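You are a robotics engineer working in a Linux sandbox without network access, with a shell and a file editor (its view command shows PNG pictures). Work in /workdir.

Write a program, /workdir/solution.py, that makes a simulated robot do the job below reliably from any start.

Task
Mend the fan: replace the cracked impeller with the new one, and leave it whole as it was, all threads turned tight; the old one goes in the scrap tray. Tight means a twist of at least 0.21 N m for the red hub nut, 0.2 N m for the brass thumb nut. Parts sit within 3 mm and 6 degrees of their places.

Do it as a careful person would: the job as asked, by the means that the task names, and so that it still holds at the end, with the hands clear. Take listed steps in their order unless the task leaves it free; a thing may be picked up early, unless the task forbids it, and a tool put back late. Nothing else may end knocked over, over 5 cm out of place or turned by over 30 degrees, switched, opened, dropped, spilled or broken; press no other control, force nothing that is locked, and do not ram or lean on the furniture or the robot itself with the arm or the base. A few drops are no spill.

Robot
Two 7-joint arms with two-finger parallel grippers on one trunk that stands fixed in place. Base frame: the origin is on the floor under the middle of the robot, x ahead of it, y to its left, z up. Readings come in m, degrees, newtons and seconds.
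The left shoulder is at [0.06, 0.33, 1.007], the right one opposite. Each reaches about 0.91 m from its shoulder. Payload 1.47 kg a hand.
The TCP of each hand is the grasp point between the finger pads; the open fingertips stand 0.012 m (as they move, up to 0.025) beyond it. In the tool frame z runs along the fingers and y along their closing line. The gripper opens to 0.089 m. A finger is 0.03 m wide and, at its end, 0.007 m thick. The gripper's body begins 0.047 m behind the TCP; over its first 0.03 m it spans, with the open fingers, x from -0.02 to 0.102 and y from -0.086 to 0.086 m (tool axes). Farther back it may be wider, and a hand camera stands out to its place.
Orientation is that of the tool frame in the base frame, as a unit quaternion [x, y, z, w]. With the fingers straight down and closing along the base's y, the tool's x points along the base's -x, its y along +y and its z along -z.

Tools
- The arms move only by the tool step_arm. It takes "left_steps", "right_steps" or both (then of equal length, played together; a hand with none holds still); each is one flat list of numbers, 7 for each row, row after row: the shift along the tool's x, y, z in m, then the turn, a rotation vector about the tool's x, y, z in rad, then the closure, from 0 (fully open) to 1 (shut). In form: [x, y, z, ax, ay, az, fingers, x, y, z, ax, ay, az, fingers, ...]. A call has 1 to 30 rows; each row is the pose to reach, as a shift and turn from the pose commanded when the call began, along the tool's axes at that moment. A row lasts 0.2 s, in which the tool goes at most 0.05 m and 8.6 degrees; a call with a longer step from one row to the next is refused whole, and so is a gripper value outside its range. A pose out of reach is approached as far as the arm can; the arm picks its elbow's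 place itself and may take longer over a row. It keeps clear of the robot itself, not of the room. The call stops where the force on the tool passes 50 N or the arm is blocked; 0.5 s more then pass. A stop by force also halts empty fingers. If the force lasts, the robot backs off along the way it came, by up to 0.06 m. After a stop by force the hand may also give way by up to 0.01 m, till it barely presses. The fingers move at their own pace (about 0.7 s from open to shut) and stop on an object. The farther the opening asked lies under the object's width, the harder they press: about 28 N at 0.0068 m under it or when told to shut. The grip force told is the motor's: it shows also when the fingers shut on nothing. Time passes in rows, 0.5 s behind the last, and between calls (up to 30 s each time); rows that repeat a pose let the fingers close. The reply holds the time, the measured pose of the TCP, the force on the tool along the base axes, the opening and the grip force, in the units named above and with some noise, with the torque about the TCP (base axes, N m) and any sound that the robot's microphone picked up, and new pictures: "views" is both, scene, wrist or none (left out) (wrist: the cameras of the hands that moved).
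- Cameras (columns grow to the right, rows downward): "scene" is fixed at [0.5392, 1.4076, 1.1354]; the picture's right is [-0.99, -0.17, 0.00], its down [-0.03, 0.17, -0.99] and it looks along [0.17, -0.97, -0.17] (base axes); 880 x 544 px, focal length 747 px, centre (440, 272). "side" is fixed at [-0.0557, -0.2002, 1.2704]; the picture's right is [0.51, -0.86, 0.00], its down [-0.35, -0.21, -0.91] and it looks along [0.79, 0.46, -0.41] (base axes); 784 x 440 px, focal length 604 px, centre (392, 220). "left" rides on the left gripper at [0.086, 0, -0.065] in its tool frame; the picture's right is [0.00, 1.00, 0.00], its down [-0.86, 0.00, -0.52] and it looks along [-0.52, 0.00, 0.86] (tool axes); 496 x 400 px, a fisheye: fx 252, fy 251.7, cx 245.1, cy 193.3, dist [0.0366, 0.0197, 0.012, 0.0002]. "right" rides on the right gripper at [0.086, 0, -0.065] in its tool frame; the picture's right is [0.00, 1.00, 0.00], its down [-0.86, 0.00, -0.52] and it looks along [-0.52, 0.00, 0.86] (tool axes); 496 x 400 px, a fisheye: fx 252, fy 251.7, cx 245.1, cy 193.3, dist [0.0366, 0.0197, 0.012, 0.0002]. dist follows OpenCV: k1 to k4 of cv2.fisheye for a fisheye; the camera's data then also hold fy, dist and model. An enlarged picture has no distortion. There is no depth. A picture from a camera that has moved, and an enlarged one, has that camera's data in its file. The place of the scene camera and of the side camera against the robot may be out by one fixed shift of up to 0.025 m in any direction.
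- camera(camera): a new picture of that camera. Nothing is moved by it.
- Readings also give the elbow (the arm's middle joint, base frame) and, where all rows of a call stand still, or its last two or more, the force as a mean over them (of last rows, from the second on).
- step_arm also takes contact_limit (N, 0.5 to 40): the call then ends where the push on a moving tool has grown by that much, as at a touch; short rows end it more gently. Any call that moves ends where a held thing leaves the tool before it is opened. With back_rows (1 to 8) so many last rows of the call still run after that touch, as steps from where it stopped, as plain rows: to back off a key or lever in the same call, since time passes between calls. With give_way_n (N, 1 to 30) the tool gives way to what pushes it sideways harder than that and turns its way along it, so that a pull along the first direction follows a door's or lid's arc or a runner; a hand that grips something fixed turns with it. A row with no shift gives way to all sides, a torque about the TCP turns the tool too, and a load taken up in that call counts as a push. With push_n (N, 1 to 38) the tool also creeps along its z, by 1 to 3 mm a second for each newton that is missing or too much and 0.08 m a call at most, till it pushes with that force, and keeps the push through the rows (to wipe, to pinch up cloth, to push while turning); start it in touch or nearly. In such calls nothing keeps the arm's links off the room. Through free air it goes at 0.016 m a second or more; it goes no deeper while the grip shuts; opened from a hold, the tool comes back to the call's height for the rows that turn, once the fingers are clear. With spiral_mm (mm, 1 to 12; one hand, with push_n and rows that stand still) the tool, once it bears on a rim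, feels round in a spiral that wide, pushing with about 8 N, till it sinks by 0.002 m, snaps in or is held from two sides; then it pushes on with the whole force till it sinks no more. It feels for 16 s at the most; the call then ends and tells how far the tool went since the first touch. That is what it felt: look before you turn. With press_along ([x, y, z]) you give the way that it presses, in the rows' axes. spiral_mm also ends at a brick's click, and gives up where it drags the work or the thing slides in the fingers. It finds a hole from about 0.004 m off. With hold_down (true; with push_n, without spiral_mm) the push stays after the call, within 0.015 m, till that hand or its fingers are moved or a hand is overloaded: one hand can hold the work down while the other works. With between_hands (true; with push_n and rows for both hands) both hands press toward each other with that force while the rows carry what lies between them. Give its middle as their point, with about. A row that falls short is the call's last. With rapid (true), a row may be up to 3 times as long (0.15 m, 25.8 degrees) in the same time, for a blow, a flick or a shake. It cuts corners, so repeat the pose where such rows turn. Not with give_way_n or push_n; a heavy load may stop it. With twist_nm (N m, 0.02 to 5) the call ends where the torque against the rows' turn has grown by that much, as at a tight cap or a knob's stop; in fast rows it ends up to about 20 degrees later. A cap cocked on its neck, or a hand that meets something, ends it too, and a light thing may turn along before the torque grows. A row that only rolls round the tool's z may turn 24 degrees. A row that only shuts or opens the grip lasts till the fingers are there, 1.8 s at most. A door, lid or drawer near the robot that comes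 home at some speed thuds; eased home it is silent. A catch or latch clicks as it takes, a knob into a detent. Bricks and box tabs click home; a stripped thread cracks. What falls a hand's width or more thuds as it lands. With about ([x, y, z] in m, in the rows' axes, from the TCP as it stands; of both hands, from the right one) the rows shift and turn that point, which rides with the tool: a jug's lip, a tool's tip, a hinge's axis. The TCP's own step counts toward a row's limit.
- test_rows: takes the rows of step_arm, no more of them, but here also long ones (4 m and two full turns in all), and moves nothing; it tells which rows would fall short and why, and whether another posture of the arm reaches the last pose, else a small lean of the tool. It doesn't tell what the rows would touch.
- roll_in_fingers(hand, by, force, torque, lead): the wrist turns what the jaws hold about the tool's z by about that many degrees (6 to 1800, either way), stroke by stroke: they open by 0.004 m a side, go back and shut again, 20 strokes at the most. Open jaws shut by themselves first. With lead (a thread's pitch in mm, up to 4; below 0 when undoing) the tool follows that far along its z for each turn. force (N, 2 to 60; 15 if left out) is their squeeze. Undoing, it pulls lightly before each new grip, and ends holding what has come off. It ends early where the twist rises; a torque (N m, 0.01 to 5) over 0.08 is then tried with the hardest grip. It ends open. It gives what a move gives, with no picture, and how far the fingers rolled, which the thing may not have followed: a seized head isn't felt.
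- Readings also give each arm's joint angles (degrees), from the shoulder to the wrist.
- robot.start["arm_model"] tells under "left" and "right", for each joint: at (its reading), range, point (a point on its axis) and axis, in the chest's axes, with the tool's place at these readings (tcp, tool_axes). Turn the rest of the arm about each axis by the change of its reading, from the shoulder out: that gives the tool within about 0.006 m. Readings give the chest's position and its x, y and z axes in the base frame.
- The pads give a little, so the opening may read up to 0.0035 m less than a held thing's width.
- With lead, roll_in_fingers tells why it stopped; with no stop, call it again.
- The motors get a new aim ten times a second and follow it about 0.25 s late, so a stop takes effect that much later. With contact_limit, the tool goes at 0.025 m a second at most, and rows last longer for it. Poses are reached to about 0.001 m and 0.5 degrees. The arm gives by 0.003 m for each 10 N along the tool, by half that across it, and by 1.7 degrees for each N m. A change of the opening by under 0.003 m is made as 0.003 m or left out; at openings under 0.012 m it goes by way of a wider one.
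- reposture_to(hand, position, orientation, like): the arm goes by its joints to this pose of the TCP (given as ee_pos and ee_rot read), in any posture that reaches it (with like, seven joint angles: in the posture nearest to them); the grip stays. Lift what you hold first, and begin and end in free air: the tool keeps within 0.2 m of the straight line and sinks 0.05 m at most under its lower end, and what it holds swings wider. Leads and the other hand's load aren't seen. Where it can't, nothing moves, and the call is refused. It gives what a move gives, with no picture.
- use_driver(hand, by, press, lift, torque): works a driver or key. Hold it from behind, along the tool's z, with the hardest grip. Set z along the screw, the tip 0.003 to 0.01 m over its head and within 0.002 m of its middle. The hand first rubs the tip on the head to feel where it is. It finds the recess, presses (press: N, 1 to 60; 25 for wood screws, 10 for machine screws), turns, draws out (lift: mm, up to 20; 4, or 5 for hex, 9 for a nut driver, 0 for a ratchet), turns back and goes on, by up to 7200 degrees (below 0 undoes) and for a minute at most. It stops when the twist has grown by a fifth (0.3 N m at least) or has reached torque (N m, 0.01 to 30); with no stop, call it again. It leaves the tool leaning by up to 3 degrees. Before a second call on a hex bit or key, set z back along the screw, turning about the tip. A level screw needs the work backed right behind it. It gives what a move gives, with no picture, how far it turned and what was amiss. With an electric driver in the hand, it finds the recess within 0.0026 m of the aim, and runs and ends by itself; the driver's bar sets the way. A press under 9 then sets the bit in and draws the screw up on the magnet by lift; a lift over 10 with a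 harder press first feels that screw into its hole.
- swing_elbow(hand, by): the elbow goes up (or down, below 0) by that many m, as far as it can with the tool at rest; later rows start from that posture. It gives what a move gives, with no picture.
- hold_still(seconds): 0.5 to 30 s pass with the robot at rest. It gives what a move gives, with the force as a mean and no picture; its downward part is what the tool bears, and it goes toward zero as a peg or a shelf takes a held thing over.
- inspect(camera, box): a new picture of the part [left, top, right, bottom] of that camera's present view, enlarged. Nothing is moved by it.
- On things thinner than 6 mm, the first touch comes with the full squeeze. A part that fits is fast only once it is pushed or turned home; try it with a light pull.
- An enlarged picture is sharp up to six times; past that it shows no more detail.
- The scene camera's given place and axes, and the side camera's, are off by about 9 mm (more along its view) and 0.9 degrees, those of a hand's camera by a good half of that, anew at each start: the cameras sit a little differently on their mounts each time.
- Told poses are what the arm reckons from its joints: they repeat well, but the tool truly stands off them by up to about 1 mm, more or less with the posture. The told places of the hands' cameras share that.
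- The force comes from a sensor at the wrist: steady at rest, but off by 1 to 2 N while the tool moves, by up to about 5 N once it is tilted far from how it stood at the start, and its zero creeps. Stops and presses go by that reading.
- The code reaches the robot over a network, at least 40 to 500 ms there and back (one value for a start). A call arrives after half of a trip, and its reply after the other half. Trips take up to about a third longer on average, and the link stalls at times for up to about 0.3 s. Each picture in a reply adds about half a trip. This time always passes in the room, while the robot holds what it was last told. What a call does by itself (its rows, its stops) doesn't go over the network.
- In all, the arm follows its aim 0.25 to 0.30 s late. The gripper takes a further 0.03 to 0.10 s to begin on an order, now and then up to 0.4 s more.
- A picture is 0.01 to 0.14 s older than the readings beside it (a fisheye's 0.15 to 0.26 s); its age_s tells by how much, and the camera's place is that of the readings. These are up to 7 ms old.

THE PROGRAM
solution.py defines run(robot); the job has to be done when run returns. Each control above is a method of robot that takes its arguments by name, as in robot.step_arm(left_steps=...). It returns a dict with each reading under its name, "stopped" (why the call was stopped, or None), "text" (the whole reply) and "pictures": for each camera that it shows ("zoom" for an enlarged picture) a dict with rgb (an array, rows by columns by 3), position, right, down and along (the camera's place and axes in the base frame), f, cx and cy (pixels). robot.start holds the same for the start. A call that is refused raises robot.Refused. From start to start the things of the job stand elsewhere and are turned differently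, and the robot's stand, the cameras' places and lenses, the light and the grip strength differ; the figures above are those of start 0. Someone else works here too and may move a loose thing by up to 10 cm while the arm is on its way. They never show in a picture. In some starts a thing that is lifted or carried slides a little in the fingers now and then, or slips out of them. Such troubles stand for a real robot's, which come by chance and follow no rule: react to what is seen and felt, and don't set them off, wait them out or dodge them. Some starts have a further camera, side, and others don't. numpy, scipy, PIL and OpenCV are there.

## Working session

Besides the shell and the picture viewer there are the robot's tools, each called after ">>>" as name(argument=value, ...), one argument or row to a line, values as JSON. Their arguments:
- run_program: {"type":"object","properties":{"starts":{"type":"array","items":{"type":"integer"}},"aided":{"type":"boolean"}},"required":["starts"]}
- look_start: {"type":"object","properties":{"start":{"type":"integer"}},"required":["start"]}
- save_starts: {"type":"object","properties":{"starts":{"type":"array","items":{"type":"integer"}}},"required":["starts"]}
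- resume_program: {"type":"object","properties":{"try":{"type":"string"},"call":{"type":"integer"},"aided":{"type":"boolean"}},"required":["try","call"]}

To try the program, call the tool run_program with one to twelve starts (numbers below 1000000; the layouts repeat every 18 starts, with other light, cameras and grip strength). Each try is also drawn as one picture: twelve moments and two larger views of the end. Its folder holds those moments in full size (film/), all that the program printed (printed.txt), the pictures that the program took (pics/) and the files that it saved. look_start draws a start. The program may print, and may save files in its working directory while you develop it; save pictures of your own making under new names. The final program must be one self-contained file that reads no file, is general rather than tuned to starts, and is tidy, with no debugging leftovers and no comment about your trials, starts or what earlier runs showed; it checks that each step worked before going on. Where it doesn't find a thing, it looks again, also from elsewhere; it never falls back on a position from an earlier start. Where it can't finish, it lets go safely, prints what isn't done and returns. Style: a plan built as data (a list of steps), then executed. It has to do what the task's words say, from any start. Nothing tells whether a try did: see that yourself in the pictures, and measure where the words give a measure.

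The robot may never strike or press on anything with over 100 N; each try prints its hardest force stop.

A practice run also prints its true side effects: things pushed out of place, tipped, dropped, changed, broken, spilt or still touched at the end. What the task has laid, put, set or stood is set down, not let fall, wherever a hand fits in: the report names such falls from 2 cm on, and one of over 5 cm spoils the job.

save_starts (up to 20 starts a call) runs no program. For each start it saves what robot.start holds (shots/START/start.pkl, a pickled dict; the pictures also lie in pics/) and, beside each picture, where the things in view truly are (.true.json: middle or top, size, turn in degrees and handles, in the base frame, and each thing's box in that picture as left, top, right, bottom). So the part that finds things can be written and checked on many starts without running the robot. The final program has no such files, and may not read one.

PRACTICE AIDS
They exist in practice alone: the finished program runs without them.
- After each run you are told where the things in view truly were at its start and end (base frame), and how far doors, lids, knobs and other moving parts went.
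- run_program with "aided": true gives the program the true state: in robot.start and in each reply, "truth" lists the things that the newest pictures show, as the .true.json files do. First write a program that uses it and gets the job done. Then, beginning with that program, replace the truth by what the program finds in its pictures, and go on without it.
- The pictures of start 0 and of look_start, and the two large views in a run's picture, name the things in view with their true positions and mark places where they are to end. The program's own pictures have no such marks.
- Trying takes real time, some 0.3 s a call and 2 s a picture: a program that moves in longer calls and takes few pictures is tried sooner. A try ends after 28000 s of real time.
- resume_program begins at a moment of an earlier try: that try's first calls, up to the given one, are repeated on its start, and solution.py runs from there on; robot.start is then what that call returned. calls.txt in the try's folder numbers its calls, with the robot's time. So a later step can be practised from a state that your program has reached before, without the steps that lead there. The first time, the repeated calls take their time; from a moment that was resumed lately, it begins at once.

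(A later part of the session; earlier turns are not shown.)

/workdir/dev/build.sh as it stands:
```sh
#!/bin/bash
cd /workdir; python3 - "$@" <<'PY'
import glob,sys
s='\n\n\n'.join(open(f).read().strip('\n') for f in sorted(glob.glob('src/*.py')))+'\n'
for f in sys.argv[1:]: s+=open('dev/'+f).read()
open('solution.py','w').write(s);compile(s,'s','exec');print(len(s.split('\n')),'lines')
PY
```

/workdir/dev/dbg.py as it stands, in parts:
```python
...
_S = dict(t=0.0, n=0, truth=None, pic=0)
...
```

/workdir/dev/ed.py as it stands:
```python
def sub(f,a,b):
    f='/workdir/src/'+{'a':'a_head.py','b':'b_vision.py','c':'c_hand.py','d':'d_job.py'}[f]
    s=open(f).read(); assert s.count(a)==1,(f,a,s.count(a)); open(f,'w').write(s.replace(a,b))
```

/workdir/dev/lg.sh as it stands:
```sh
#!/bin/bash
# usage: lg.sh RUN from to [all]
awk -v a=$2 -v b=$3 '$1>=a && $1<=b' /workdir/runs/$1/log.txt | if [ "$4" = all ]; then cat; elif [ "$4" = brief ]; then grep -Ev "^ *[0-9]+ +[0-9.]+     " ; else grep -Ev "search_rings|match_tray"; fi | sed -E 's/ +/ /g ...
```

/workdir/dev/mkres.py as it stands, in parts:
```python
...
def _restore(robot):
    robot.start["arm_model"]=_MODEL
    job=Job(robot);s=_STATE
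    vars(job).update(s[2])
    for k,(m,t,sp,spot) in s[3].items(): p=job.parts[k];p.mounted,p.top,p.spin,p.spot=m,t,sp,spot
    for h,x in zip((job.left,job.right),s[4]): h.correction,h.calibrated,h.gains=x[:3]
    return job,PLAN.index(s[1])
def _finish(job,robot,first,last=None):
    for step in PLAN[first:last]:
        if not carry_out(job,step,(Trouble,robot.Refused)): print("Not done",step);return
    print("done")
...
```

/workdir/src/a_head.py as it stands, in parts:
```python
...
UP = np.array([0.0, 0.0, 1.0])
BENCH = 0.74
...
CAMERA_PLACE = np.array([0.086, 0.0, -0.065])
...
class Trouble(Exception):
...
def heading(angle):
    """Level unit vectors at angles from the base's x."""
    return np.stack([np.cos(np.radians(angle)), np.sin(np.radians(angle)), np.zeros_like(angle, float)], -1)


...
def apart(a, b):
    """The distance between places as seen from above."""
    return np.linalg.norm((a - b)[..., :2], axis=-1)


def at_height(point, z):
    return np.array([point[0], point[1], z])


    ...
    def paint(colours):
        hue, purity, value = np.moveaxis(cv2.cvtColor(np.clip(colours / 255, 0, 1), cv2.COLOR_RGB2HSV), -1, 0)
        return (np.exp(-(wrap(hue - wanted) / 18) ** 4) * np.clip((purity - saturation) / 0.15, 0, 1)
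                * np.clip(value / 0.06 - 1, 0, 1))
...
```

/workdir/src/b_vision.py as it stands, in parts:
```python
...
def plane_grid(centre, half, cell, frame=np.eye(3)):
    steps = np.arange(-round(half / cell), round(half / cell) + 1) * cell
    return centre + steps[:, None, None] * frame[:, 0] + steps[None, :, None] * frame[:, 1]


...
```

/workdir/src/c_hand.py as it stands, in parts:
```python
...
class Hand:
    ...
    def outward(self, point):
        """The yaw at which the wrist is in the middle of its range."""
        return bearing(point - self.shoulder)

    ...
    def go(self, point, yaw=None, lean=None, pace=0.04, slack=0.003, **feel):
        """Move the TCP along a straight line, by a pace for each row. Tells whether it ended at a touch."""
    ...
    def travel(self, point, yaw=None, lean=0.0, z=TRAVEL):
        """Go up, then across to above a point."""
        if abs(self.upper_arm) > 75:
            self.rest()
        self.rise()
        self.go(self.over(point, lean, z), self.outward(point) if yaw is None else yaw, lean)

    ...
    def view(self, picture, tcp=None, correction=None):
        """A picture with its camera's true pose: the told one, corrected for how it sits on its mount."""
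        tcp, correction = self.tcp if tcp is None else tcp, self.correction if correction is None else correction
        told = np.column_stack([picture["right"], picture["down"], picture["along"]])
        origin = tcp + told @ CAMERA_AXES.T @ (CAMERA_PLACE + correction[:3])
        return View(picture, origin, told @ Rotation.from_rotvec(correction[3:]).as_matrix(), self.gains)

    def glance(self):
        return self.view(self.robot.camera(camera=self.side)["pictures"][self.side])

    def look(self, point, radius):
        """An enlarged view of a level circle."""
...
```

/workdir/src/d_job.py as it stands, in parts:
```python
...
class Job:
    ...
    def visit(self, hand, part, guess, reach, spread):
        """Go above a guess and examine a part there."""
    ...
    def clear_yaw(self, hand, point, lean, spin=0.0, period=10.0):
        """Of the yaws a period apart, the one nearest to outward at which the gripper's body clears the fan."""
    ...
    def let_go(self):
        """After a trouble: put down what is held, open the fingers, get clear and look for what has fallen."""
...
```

View /workdir/dev/view.png

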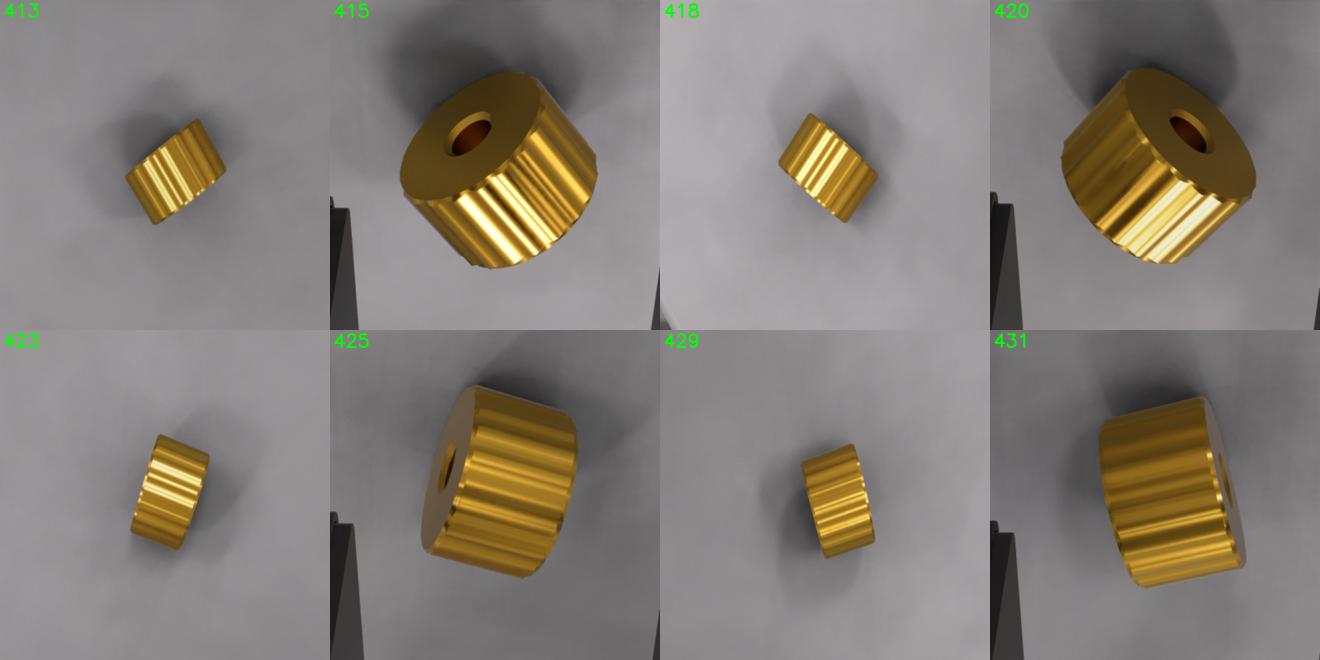

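```bash
cd /workdir/dev; cat > edit5.py <<'EOF'
from ed import sub
sub('b','''def match_tray(''','''def outline(view, part, guess, reach):
    """The box round a part's paint near a guess: its middle, its sides and the bearing of the short one; or None."""
    grid = plane_grid(guess, reach + part.kind.radius, 0.0005)
    colours, seen = view.colours(grid)
    patches, count = label(cv2.morphologyEx(np.uint8(seen & (part.paint(colours) > 0.3)), cv2.MORPH_CLOSE,
                                            np.ones((7, 7))))
    points = [grid[patches == number] for number in range(1, count + 1) if np.sum(patches == number) > 600]
    if not points:
        return None
    nearest = min(points, key=lambda patch: apart(patch.mean(0), guess))
    middle, sides, angle = cv2.minAreaRect(np.float32(nearest[:, :2]))
    return at_height(middle, guess[2]), np.sort(sides), angle + 90 * (sides[0] > sides[1])


def match_tray(''')
sub('a','''GRIP_HEIGHT =''','''FINGERTIP = 0.0245              # beyond the TCP, when the fingers are nearly shut
GRIP_HEIGHT =''')
sub('d','''            if any(self.visit(hand, part, guess, 0.02, 0.008) for guess in guesses[:3]):
                return
''','''            for guess in guesses[:3]:
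                if self.visit(hand, part, guess, 0.02, 0.008) or self.tip_over(hand, part, guess):
                    return
''')
sub('d','''    def find_fallen(self, hand, part):''','''    def tip_over(self, hand, part, guess):
        """If a nut stands on its rim near a guess, push it over onto a face. Tells whether it then lies there."""
        kind = part.kind
        if part.mounted or not kind.thread:
            return False
        hand.travel(guess - CAMERA_PLACE[0] * heading(hand.outward(guess)))
        guess = at_height(guess, BENCH + kind.radius)
        box = outline(hand.look(guess, kind.radius + 0.02), part, guess, 0.02)
        if box is None or np.abs(box[1] - (kind.height, kind.width)).max() > 0.004:
            return False
        middle, _, axis = box
        push = min(heading(np.array([axis, axis + 180])), key=lambda way: apart(middle + 0.01 * way, part.spot))
        start = at_height(middle - 0.028 * push, BENCH + kind.width - 0.005 + FINGERTIP)
        hand.opening = 0.0
        hand.travel(start, self.clear_yaw(hand, middle, 0.0, axis, 90))
        hand.go(start + 0.02 * UP)
        if not hand.go(start, pace=0.004, contact_limit=4):
            hand.go(start + 0.033 * push, pace=0.002, contact_limit=5)
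        return self.visit(hand, part, at_height(middle + 0.02 * push, BENCH + kind.height), 0.02, 0.0)

    def find_fallen(self, hand, part):''')
EOF
python3 edit5.py; cat > x4.py <<'EOF'
def _main(robot):
    job,k=_restore(robot);h=job.left;nut=job.nuts[0]
    nut.top=np.array([.3763,.2903,.79]);nut.fallen=True
    nut.spot=np.array([.362,.283,.74])+SIGN*.03*heading(26.)
    job.let_go()
    h.glance();print([t for t in _S["truth"] if t["name"]=="brass thumb nut"])
    _finish(job,robot,k,k+2)
    h.glance();print([t for t in _S["truth"] if t["name"]=="brass thumb nut"])
SIGN=1
EOF
python3 mkres.py 017_start10 408 x4.py
```

```text
1309 lines
state at 391 ('put_on', 'first thumb nut')
```

>>> resume_program(
  try="017_start10",
  call=408,
  aided=true,
)

```text
start 10: the program ran to its end; ended at 895 s after 99 calls; force stops 0; side effects: none; picture: runs/022_start10/film.png
truly, at the start (base frame, m): fan motor middle [0.524, 0.16, 0.806], turned -17.0 degrees; new impeller middle [0.398, -0.143, 0.754], turned 120.0 degrees; fan guard middle [0.526, 0.169, 0.866], turned -17.0 degrees; red hub nut middle [0.524, 0.16, 0.835], turned -17.0 degrees; brass thumb nut middle [0.548, 0.241, 0.867], turned -17.0 degrees; brass thumb nut middle [0.442, 0.141, 0.867], turned -17.0 degrees; brass thumb nut middle [0.581, 0.099, 0.867], turned -17.0 degrees; cracked impeller middle [0.523, 0.16, 0.814], turned -17.0 degrees; scrap top [0.586, -0.095, 0.744], turned -90.0 degrees; scrap tray middle [0.586, -0.095, 0.755], turned -90.0 degrees
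truly, at the end (base frame, m): fan motor middle [0.524, 0.16, 0.806], turned -16.0 degrees; new impeller middle [0.523, 0.16, 0.814], turned 125.0 degrees; fan guard middle [0.527, 0.169, 0.866], turned -16.0 degrees; red hub nut middle [0.524, 0.16, 0.835], turned -71.0 degrees; brass thumb nut middle [0.41, -0.001, 0.747], turned -129.0 degrees; brass thumb nut middle [0.365, 0.049, 0.747], turned -158.0 degrees; brass thumb nut middle [0.581, 0.099, 0.867], turned -125.0 degrees; cracked impeller middle [0.586, -0.095, 0.758], turned -36.0 degrees; scrap top [0.586, -0.095, 0.744], turned -90.0 degrees; leaflet middle [0.833, 0.128, 0.873], turned -87.0 degrees; scrap tray middle [0.586, -0.095, 0.755], turned -90.0 degrees; yellow lead middle [0.432, -0.49, 0.743]; yellow plug middle [0.56, -0.46, 0.748], turned -90.0 degrees; yellow plug middle [0.56, -0.52, 0.748], turned -90.0 degrees
[{'name': 'brass thumb nut', 'centre': [0.41, -0.001, 0.747], 'size': [0.025, 0.025, 0.015], 'yaw': -129.0, 'tilt': 0, 'foot_top_z': [0.74, 0.755]}, {'name': 'brass thumb nut', 'centre': [0.365, 0.049, 0.747], 'size': [0.025, 0.025, 0.015], 'yaw': -158.0, 'tilt': 0, 'foot_top_z': [0.74, 0.755]}, {'name': 'brass thumb nut', 'centre': [0.394, 0.298, 0.747], 'size': [0.025, 0.025, 0.015], 'yaw': 11.0, 'tilt': 0, 'foot_top_z': [0.74, 0.755]}]
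The first thumb nut bears 0.34 N m.
done
[{'name': 'brass thumb nut', 'centre': [0.41, -0.001, 0.747], 'size': [0.025, 0.025, 0.015], 'yaw': -129.0, 'tilt': 0, 'foot_top_z': [0.74, 0.755]}, {'name': 'brass thumb nut', 'centre': [0.365, 0.049, 0.747], 'size': [0.025, 0.025, 0.015], 'yaw': -158.0, 'tilt': 0, 'foot_top_z': [0.74, 0.755]}, {'name': 'brass thumb nut', 'centre': [0.581, 0.099, 0.867], 'size': [0.025, 0.025, 0.015], 'yaw': -125.0, 'tilt': 0, 'foot_top_z': [0.86, 0.875]}]
```

```bash
cd /workdir/dev; W=170 ./lg.sh 022_start10 8 26 | grep -v " r [0-9] " | head -24; sed -i 's/^SIGN=1/SIGN=-1/' x4.py; python3 mkres.py 017_start10 408 x4.py
```

```text
 8 741.9 examine first thumb nut False guess [0.3763 0.2903 0.755 ] -> [0.3763 0.2903 0.755 ] spin -67.0 | brass thumb nut [0.362, 0.283] top 0.768 yaw -64.0 tilt 90
 9 743.7 l 5 [0.2868 0.3035 1.0595] yaw -7.5 lean 25.2 J -10.6 17.8 w 0.0369 F [1.2, -0.8, 0.0] Tz 0.05 
 11 745.5 l 5 [0.3603 0.2819 0.9395] yaw -8.7 lean -0.2 J -25.0 14.2 w 0.0369 F [0.7, -0.4, -0.4] Tz 0.02 
 13 745.5 fit_rings 0.33 [0.3615 0.2826 0.7513]
 13 745.5 examine first thumb nut False guess [0.3603 0.2823 0.755 ] -> [0.3763 0.2903 0.755 ] spin -67.0 | brass thumb nut [0.362, 0.283] top 0.768 yaw -64.0 tilt 90
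 14 747.2 l 4 [0.2752 0.2954 0.94 ] yaw -8.9 lean 0.0 J -19.1 16.7 w 0.0369 F [0.9, -0.7, -0.2] Tz 0.01 
 16 751.6 l 18 [0.3366 0.2703 0.9406] yaw 115.3 lean 0.0 J 7.5 122.9 w 0.0 F [0.9, -0.3, -0.7] Tz 0.02 
 17 753.2 l 5 [0.3359 0.2703 0.8041] yaw 115.2 lean -0.1 J 10.8 122.8 w 0.0 F [0.8, -0.4, -1.0] Tz 0.01 
 18 755.0 l 6 [0.337 0.271 0.7851] yaw 115.2 lean -0.1 J 11.3 123.1 w 0.0 F [0.9, -0.4, -0.7] Tz 0.01 {'cl': 4} 
 19 759.3 l 18 [0.3662 0.2849 0.7847] yaw 115.3 lean -0.1 J 9.7 121.3 w 0.0 F [0.7, -0.5, -0.3] Tz 0.02 {'cl': 5} 
 20 760.9 l 5 [0.3649 0.2839 0.9396] yaw 115.3 lean -0.0 J 6.6 120.7 w 0.0 F [0.7, -0.5, -0.8] Tz 0.0 
 21 765.1 l 18 [0.3805 0.2913 0.9397] yaw -7.2 lean -0.2 J -16.3 7.2 w 0.0369 F [1.0, -0.5, -0.6] Tz 0.01 
 23 765.1 fit_rings 0.28 [0.3695 0.2867 0.7482]
 23 765.1 examine first thumb nut False guess [0.3798 0.2911 0.755 ] -> [0.3763 0.2903 0.755 ] spin -67.0 | brass thumb nut [0.372, 0.287] top 0.768 yaw -65.0 tilt 90
 24 766.4 l 2 [0.3622 0.2822 0.94 ] yaw -8.6 lean 0.2 J -14.3 8.3 w 0.0369 F [1.1, -0.6, -0.7] Tz 0.0 
 26 766.4 fit_rings 0.35 [0.371 0.2872 0.7485]
 26 766.4 examine first thumb nut False guess [0.3623 0.2823 0.755 ] -> [0.3763 0.2903 0.755 ] spin -67.0 | brass thumb nut [0.372, 0.287] top 0.768 yaw -65.0 tilt 90
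1309 lines
state at 391 ('put_on', 'first thumb nut')
```

>>> resume_program(
  try="017_start10",
  call=408,
  aided=true,
)

```text
start 10: the program ran to its end; ended at 858 s after 70 calls; force stops 0; side effects: none; picture: runs/023_start10/film.png
truly, at the start (base frame, m): fan motor middle [0.524, 0.16, 0.806], turned -17.0 degrees; new impeller middle [0.398, -0.143, 0.754], turned 120.0 degrees; fan guard middle [0.526, 0.169, 0.866], turned -17.0 degrees; red hub nut middle [0.524, 0.16, 0.835], turned -17.0 degrees; brass thumb nut middle [0.548, 0.241, 0.867], turned -17.0 degrees; brass thumb nut middle [0.442, 0.141, 0.867], turned -17.0 degrees; brass thumb nut middle [0.581, 0.099, 0.867], turned -17.0 degrees; cracked impeller middle [0.523, 0.16, 0.814], turned -17.0 degrees; scrap top [0.586, -0.095, 0.744], turned -90.0 degrees; scrap tray middle [0.586, -0.095, 0.755], turned -90.0 degrees
truly, at the end (base frame, m): fan motor middle [0.524, 0.16, 0.806], turned -16.0 degrees; new impeller middle [0.524, 0.16, 0.814], turned 125.0 degrees; fan guard middle [0.527, 0.169, 0.866], turned -16.0 degrees; red hub nut middle [0.524, 0.16, 0.835], turned -71.0 degrees; brass thumb nut middle [0.41, -0.001, 0.747], turned -129.0 degrees; brass thumb nut middle [0.365, 0.049, 0.747], turned -158.0 degrees; brass thumb nut middle [0.582, 0.099, 0.867], turned 144.0 degrees; cracked impeller middle [0.586, -0.095, 0.758], turned -36.0 degrees; scrap top [0.586, -0.095, 0.744], turned -90.0 degrees; leaflet middle [0.833, 0.128, 0.873], turned -87.0 degrees; scrap tray middle [0.586, -0.095, 0.755], turned -90.0 degrees; yellow lead middle [0.432, -0.49, 0.743]; yellow plug middle [0.56, -0.46, 0.748], turned -90.0 degrees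; yellow plug middle [0.56, -0.52, 0.748], turned -90.0 degrees
[{'name': 'brass thumb nut', 'centre': [0.41, -0.001, 0.747], 'size': [0.025, 0.025, 0.015], 'yaw': -129.0, 'tilt': 0, 'foot_top_z': [0.74, 0.755]}, {'name': 'brass thumb nut', 'centre': [0.365, 0.049, 0.747], 'size': [0.025, 0.025, 0.015], 'yaw': -158.0, 'tilt': 0, 'foot_top_z': [0.74, 0.755]}, {'name': 'brass thumb nut', 'centre': [0.346, 0.275, 0.747], 'size': [0.025, 0.025, 0.015], 'yaw': -139.0, 'tilt': 180, 'foot_top_z': [0.74, 0.755]}]
The first thumb nut bears 0.33 N m.
done
[{'name': 'brass thumb nut', 'centre': [0.41, -0.001, 0.747], 'size': [0.025, 0.025, 0.015], 'yaw': -129.0, 'tilt': 0, 'foot_top_z': [0.74, 0.755]}, {'name': 'brass thumb nut', 'centre': [0.365, 0.049, 0.747], 'size': [0.025, 0.025, 0.015], 'yaw': -158.0, 'tilt': 0, 'foot_top_z': [0.74, 0.755]}, {'name': 'brass thumb nut', 'centre': [0.582, 0.099, 0.867], 'size': [0.025, 0.025, 0.015], 'yaw': 144.0, 'tilt': 180, 'foot_top_z': [0.86, 0.875]}]
```

```bash
cd /workdir/dev; cat > edit6.py <<'EOF'
from ed import sub
sub('d','''        start = at_height(middle - 0.028 * push, BENCH + kind.width - 0.005 + FINGERTIP)
        hand.opening = 0.0
        hand.travel(start, self.clear_yaw(hand, middle, 0.0, axis, 90))
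        hand.go(start + 0.02 * UP)
        if not hand.go(start, pace=0.004, contact_limit=4):
            hand.go(start + 0.033 * push, pace=0.002, contact_limit=5)
''','''        start = at_height(middle - 0.03 * push, BENCH + kind.width - 0.014 + FINGERTIP)
        hand.opening = 0.0
        hand.travel(start, self.clear_yaw(hand, start, 0.0, axis, 180))
        hand.go(start + 0.025 * UP)
        for forward, upward in ((0.0, 0.0), (0.013, 0.013), (0.028, 0.013)):
            if hand.go(start + forward * push + upward * UP, pace=0.003, contact_limit=4):
                break
''')
EOF
python3 edit6.py; sed -i 's/^    _finish(job,robot,k,k+2)/    return/' x4.py;  python3 mkres.py 017_start10 408 x4.py
```

```text
1310 lines
state at 391 ('put_on', 'first thumb nut')
```

>>> resume_program(
  try="017_start10",
  call=408,
  aided=true,
)

```text
start 10: the program ran to its end; ended at 761 s after 25 calls; force stops 0; side effects: none; picture: runs/024_start10/film.png
truly, at the start (base frame, m): fan motor middle [0.524, 0.16, 0.806], turned -17.0 degrees; new impeller middle [0.398, -0.143, 0.754], turned 120.0 degrees; fan guard middle [0.526, 0.169, 0.866], turned -17.0 degrees; red hub nut middle [0.524, 0.16, 0.835], turned -17.0 degrees; brass thumb nut middle [0.548, 0.241, 0.867], turned -17.0 degrees; brass thumb nut middle [0.442, 0.141, 0.867], turned -17.0 degrees; brass thumb nut middle [0.581, 0.099, 0.867], turned -17.0 degrees; cracked impeller middle [0.523, 0.16, 0.814], turned -17.0 degrees; scrap top [0.586, -0.095, 0.744], turned -90.0 degrees; scrap tray middle [0.586, -0.095, 0.755], turned -90.0 degrees
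truly, at the end (base frame, m): fan motor middle [0.524, 0.16, 0.806], turned -16.0 degrees; new impeller middle [0.523, 0.16, 0.814], turned 125.0 degrees; fan guard middle [0.527, 0.169, 0.866], turned -16.0 degrees; red hub nut middle [0.524, 0.16, 0.835], turned -71.0 degrees; brass thumb nut middle [0.41, -0.001, 0.747], turned -129.0 degrees; brass thumb nut middle [0.365, 0.049, 0.747], turned -158.0 degrees; brass thumb nut middle [0.342, 0.274, 0.747], turned -140.0 degrees; cracked impeller middle [0.586, -0.095, 0.758], turned -36.0 degrees; scrap top [0.586, -0.095, 0.744], turned -90.0 degrees; yellow lead middle [0.432, -0.49, 0.743]; yellow plug middle [0.56, -0.46, 0.748], turned -90.0 degrees; yellow plug middle [0.56, -0.52, 0.748], turned -90.0 degrees
[{'name': 'brass thumb nut', 'centre': [0.41, -0.001, 0.747], 'size': [0.025, 0.025, 0.015], 'yaw': -129.0, 'tilt': 0, 'foot_top_z': [0.74, 0.755]}, {'name': 'brass thumb nut', 'centre': [0.365, 0.049, 0.747], 'size': [0.025, 0.025, 0.015], 'yaw': -158.0, 'tilt': 0, 'foot_top_z': [0.74, 0.755]}, {'name': 'brass thumb nut', 'centre': [0.342, 0.274, 0.747], 'size': [0.025, 0.025, 0.015], 'yaw': -140.0, 'tilt': 180, 'foot_top_z': [0.74, 0.755]}]
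```

```bash
cd /workdir/dev; W=170 ./lg.sh 024_start10 14 30 | grep -v " r [0-9] " | head -14; sed -i 's/^SIGN=-1/SIGN=1/' x4.py; python3 mkres.py 017_start10 408 x4.py
```

```text
 14 747.3 l 4 [0.2755 0.2954 0.9401] yaw -8.9 lean -0.1 J -19.1 16.5 w 0.0369 F [1.2, -0.6, -0.5] Tz 0.01 
 16 749.2 l 6 [0.389 0.296 0.9399] yaw 25.3 lean -0.3 J -20.8 40.5 w 0.0 F [0.9, -0.2, -0.8] Tz 0.0 
 17 750.9 l 5 [0.3886 0.2952 0.8007] yaw 25.3 lean -0.3 J -24.9 35.3 w 0.0 F [1.0, -0.3, -0.6] Tz 0.01 
 18 753.5 l 10 [0.3879 0.2954 0.7756] yaw 25.3 lean -0.3 J -25.0 33.0 w 0.0 F [0.9, -0.4, -0.9] Tz 0.01 {'cl': 4} 
 19 755.7 l 8 [0.3762 0.2906 0.7885] yaw 25.3 lean -0.3 J -23.9 37.0 w 0.0 F [0.9, -0.3, -0.6] Tz 0.01 {'cl': 4} 
 20 757.5 l 6 [0.3625 0.2831 0.788 ] yaw 25.3 lean -0.2 J -22.7 39.0 w 0.0 F [1.1, -0.7, -0.7] Tz 0.01 {'cl': 4} 
 21 759.1 l 5 [0.3629 0.2833 0.94 ] yaw 25.3 lean -0.2 J -17.8 43.5 w 0.0 F [1.0, -0.4, -0.7] Tz 0.02 
 22 760.9 l 6 [0.3433 0.2737 0.9406] yaw -11.0 lean 0.0 J -22.7 14.0 w 0.0369 F [1.0, -0.5, -0.6] Tz 0.01 
 24 760.9 fit_rings 0.97 [0.3419 0.2737 0.7549]
 24 760.9 examine first thumb nut True guess [0.343 0.2743 0.755 ] -> [0.3419 0.2737 0.755 ] spin -67.0 | brass thumb nut [0.342, 0.274] top 0.755 yaw -140.0 tilt 180
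1310 lines
state at 391 ('put_on', 'first thumb nut')
```

>>> resume_program(
  try="017_start10",
  call=408,
  aided=true,
)

```text
start 10: the program ran to its end; ended at 762 s after 25 calls; force stops 0; side effects: none; picture: runs/025_start10/film.png
truly, at the start (base frame, m): fan motor middle [0.524, 0.16, 0.806], turned -17.0 degrees; new impeller middle [0.398, -0.143, 0.754], turned 120.0 degrees; fan guard middle [0.526, 0.169, 0.866], turned -17.0 degrees; red hub nut middle [0.524, 0.16, 0.835], turned -17.0 degrees; brass thumb nut middle [0.548, 0.241, 0.867], turned -17.0 degrees; brass thumb nut middle [0.442, 0.141, 0.867], turned -17.0 degrees; brass thumb nut middle [0.581, 0.099, 0.867], turned -17.0 degrees; cracked impeller middle [0.523, 0.16, 0.814], turned -17.0 degrees; scrap top [0.586, -0.095, 0.744], turned -90.0 degrees; scrap tray middle [0.586, -0.095, 0.755], turned -90.0 degrees
truly, at the end (base frame, m): fan motor middle [0.524, 0.16, 0.806], turned -16.0 degrees; new impeller middle [0.523, 0.16, 0.814], turned 125.0 degrees; fan guard middle [0.527, 0.169, 0.866], turned -16.0 degrees; red hub nut middle [0.524, 0.16, 0.835], turned -71.0 degrees; brass thumb nut middle [0.41, -0.001, 0.747], turned -129.0 degrees; brass thumb nut middle [0.365, 0.049, 0.747], turned -158.0 degrees; brass thumb nut middle [0.38, 0.291, 0.747], turned 8.0 degrees; cracked impeller middle [0.586, -0.095, 0.758], turned -36.0 degrees; scrap top [0.586, -0.095, 0.744], turned -90.0 degrees; yellow lead middle [0.432, -0.49, 0.743]; yellow plug middle [0.56, -0.46, 0.748], turned -90.0 degrees; yellow plug middle [0.56, -0.52, 0.748], turned -90.0 degrees
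[{'name': 'brass thumb nut', 'centre': [0.41, -0.001, 0.747], 'size': [0.025, 0.025, 0.015], 'yaw': -129.0, 'tilt': 0, 'foot_top_z': [0.74, 0.755]}, {'name': 'brass thumb nut', 'centre': [0.365, 0.049, 0.747], 'size': [0.025, 0.025, 0.015], 'yaw': -158.0, 'tilt': 0, 'foot_top_z': [0.74, 0.755]}, {'name': 'brass thumb nut', 'centre': [0.38, 0.291, 0.747], 'size': [0.025, 0.025, 0.015], 'yaw': 8.0, 'tilt': 0, 'foot_top_z': [0.74, 0.755]}]
```

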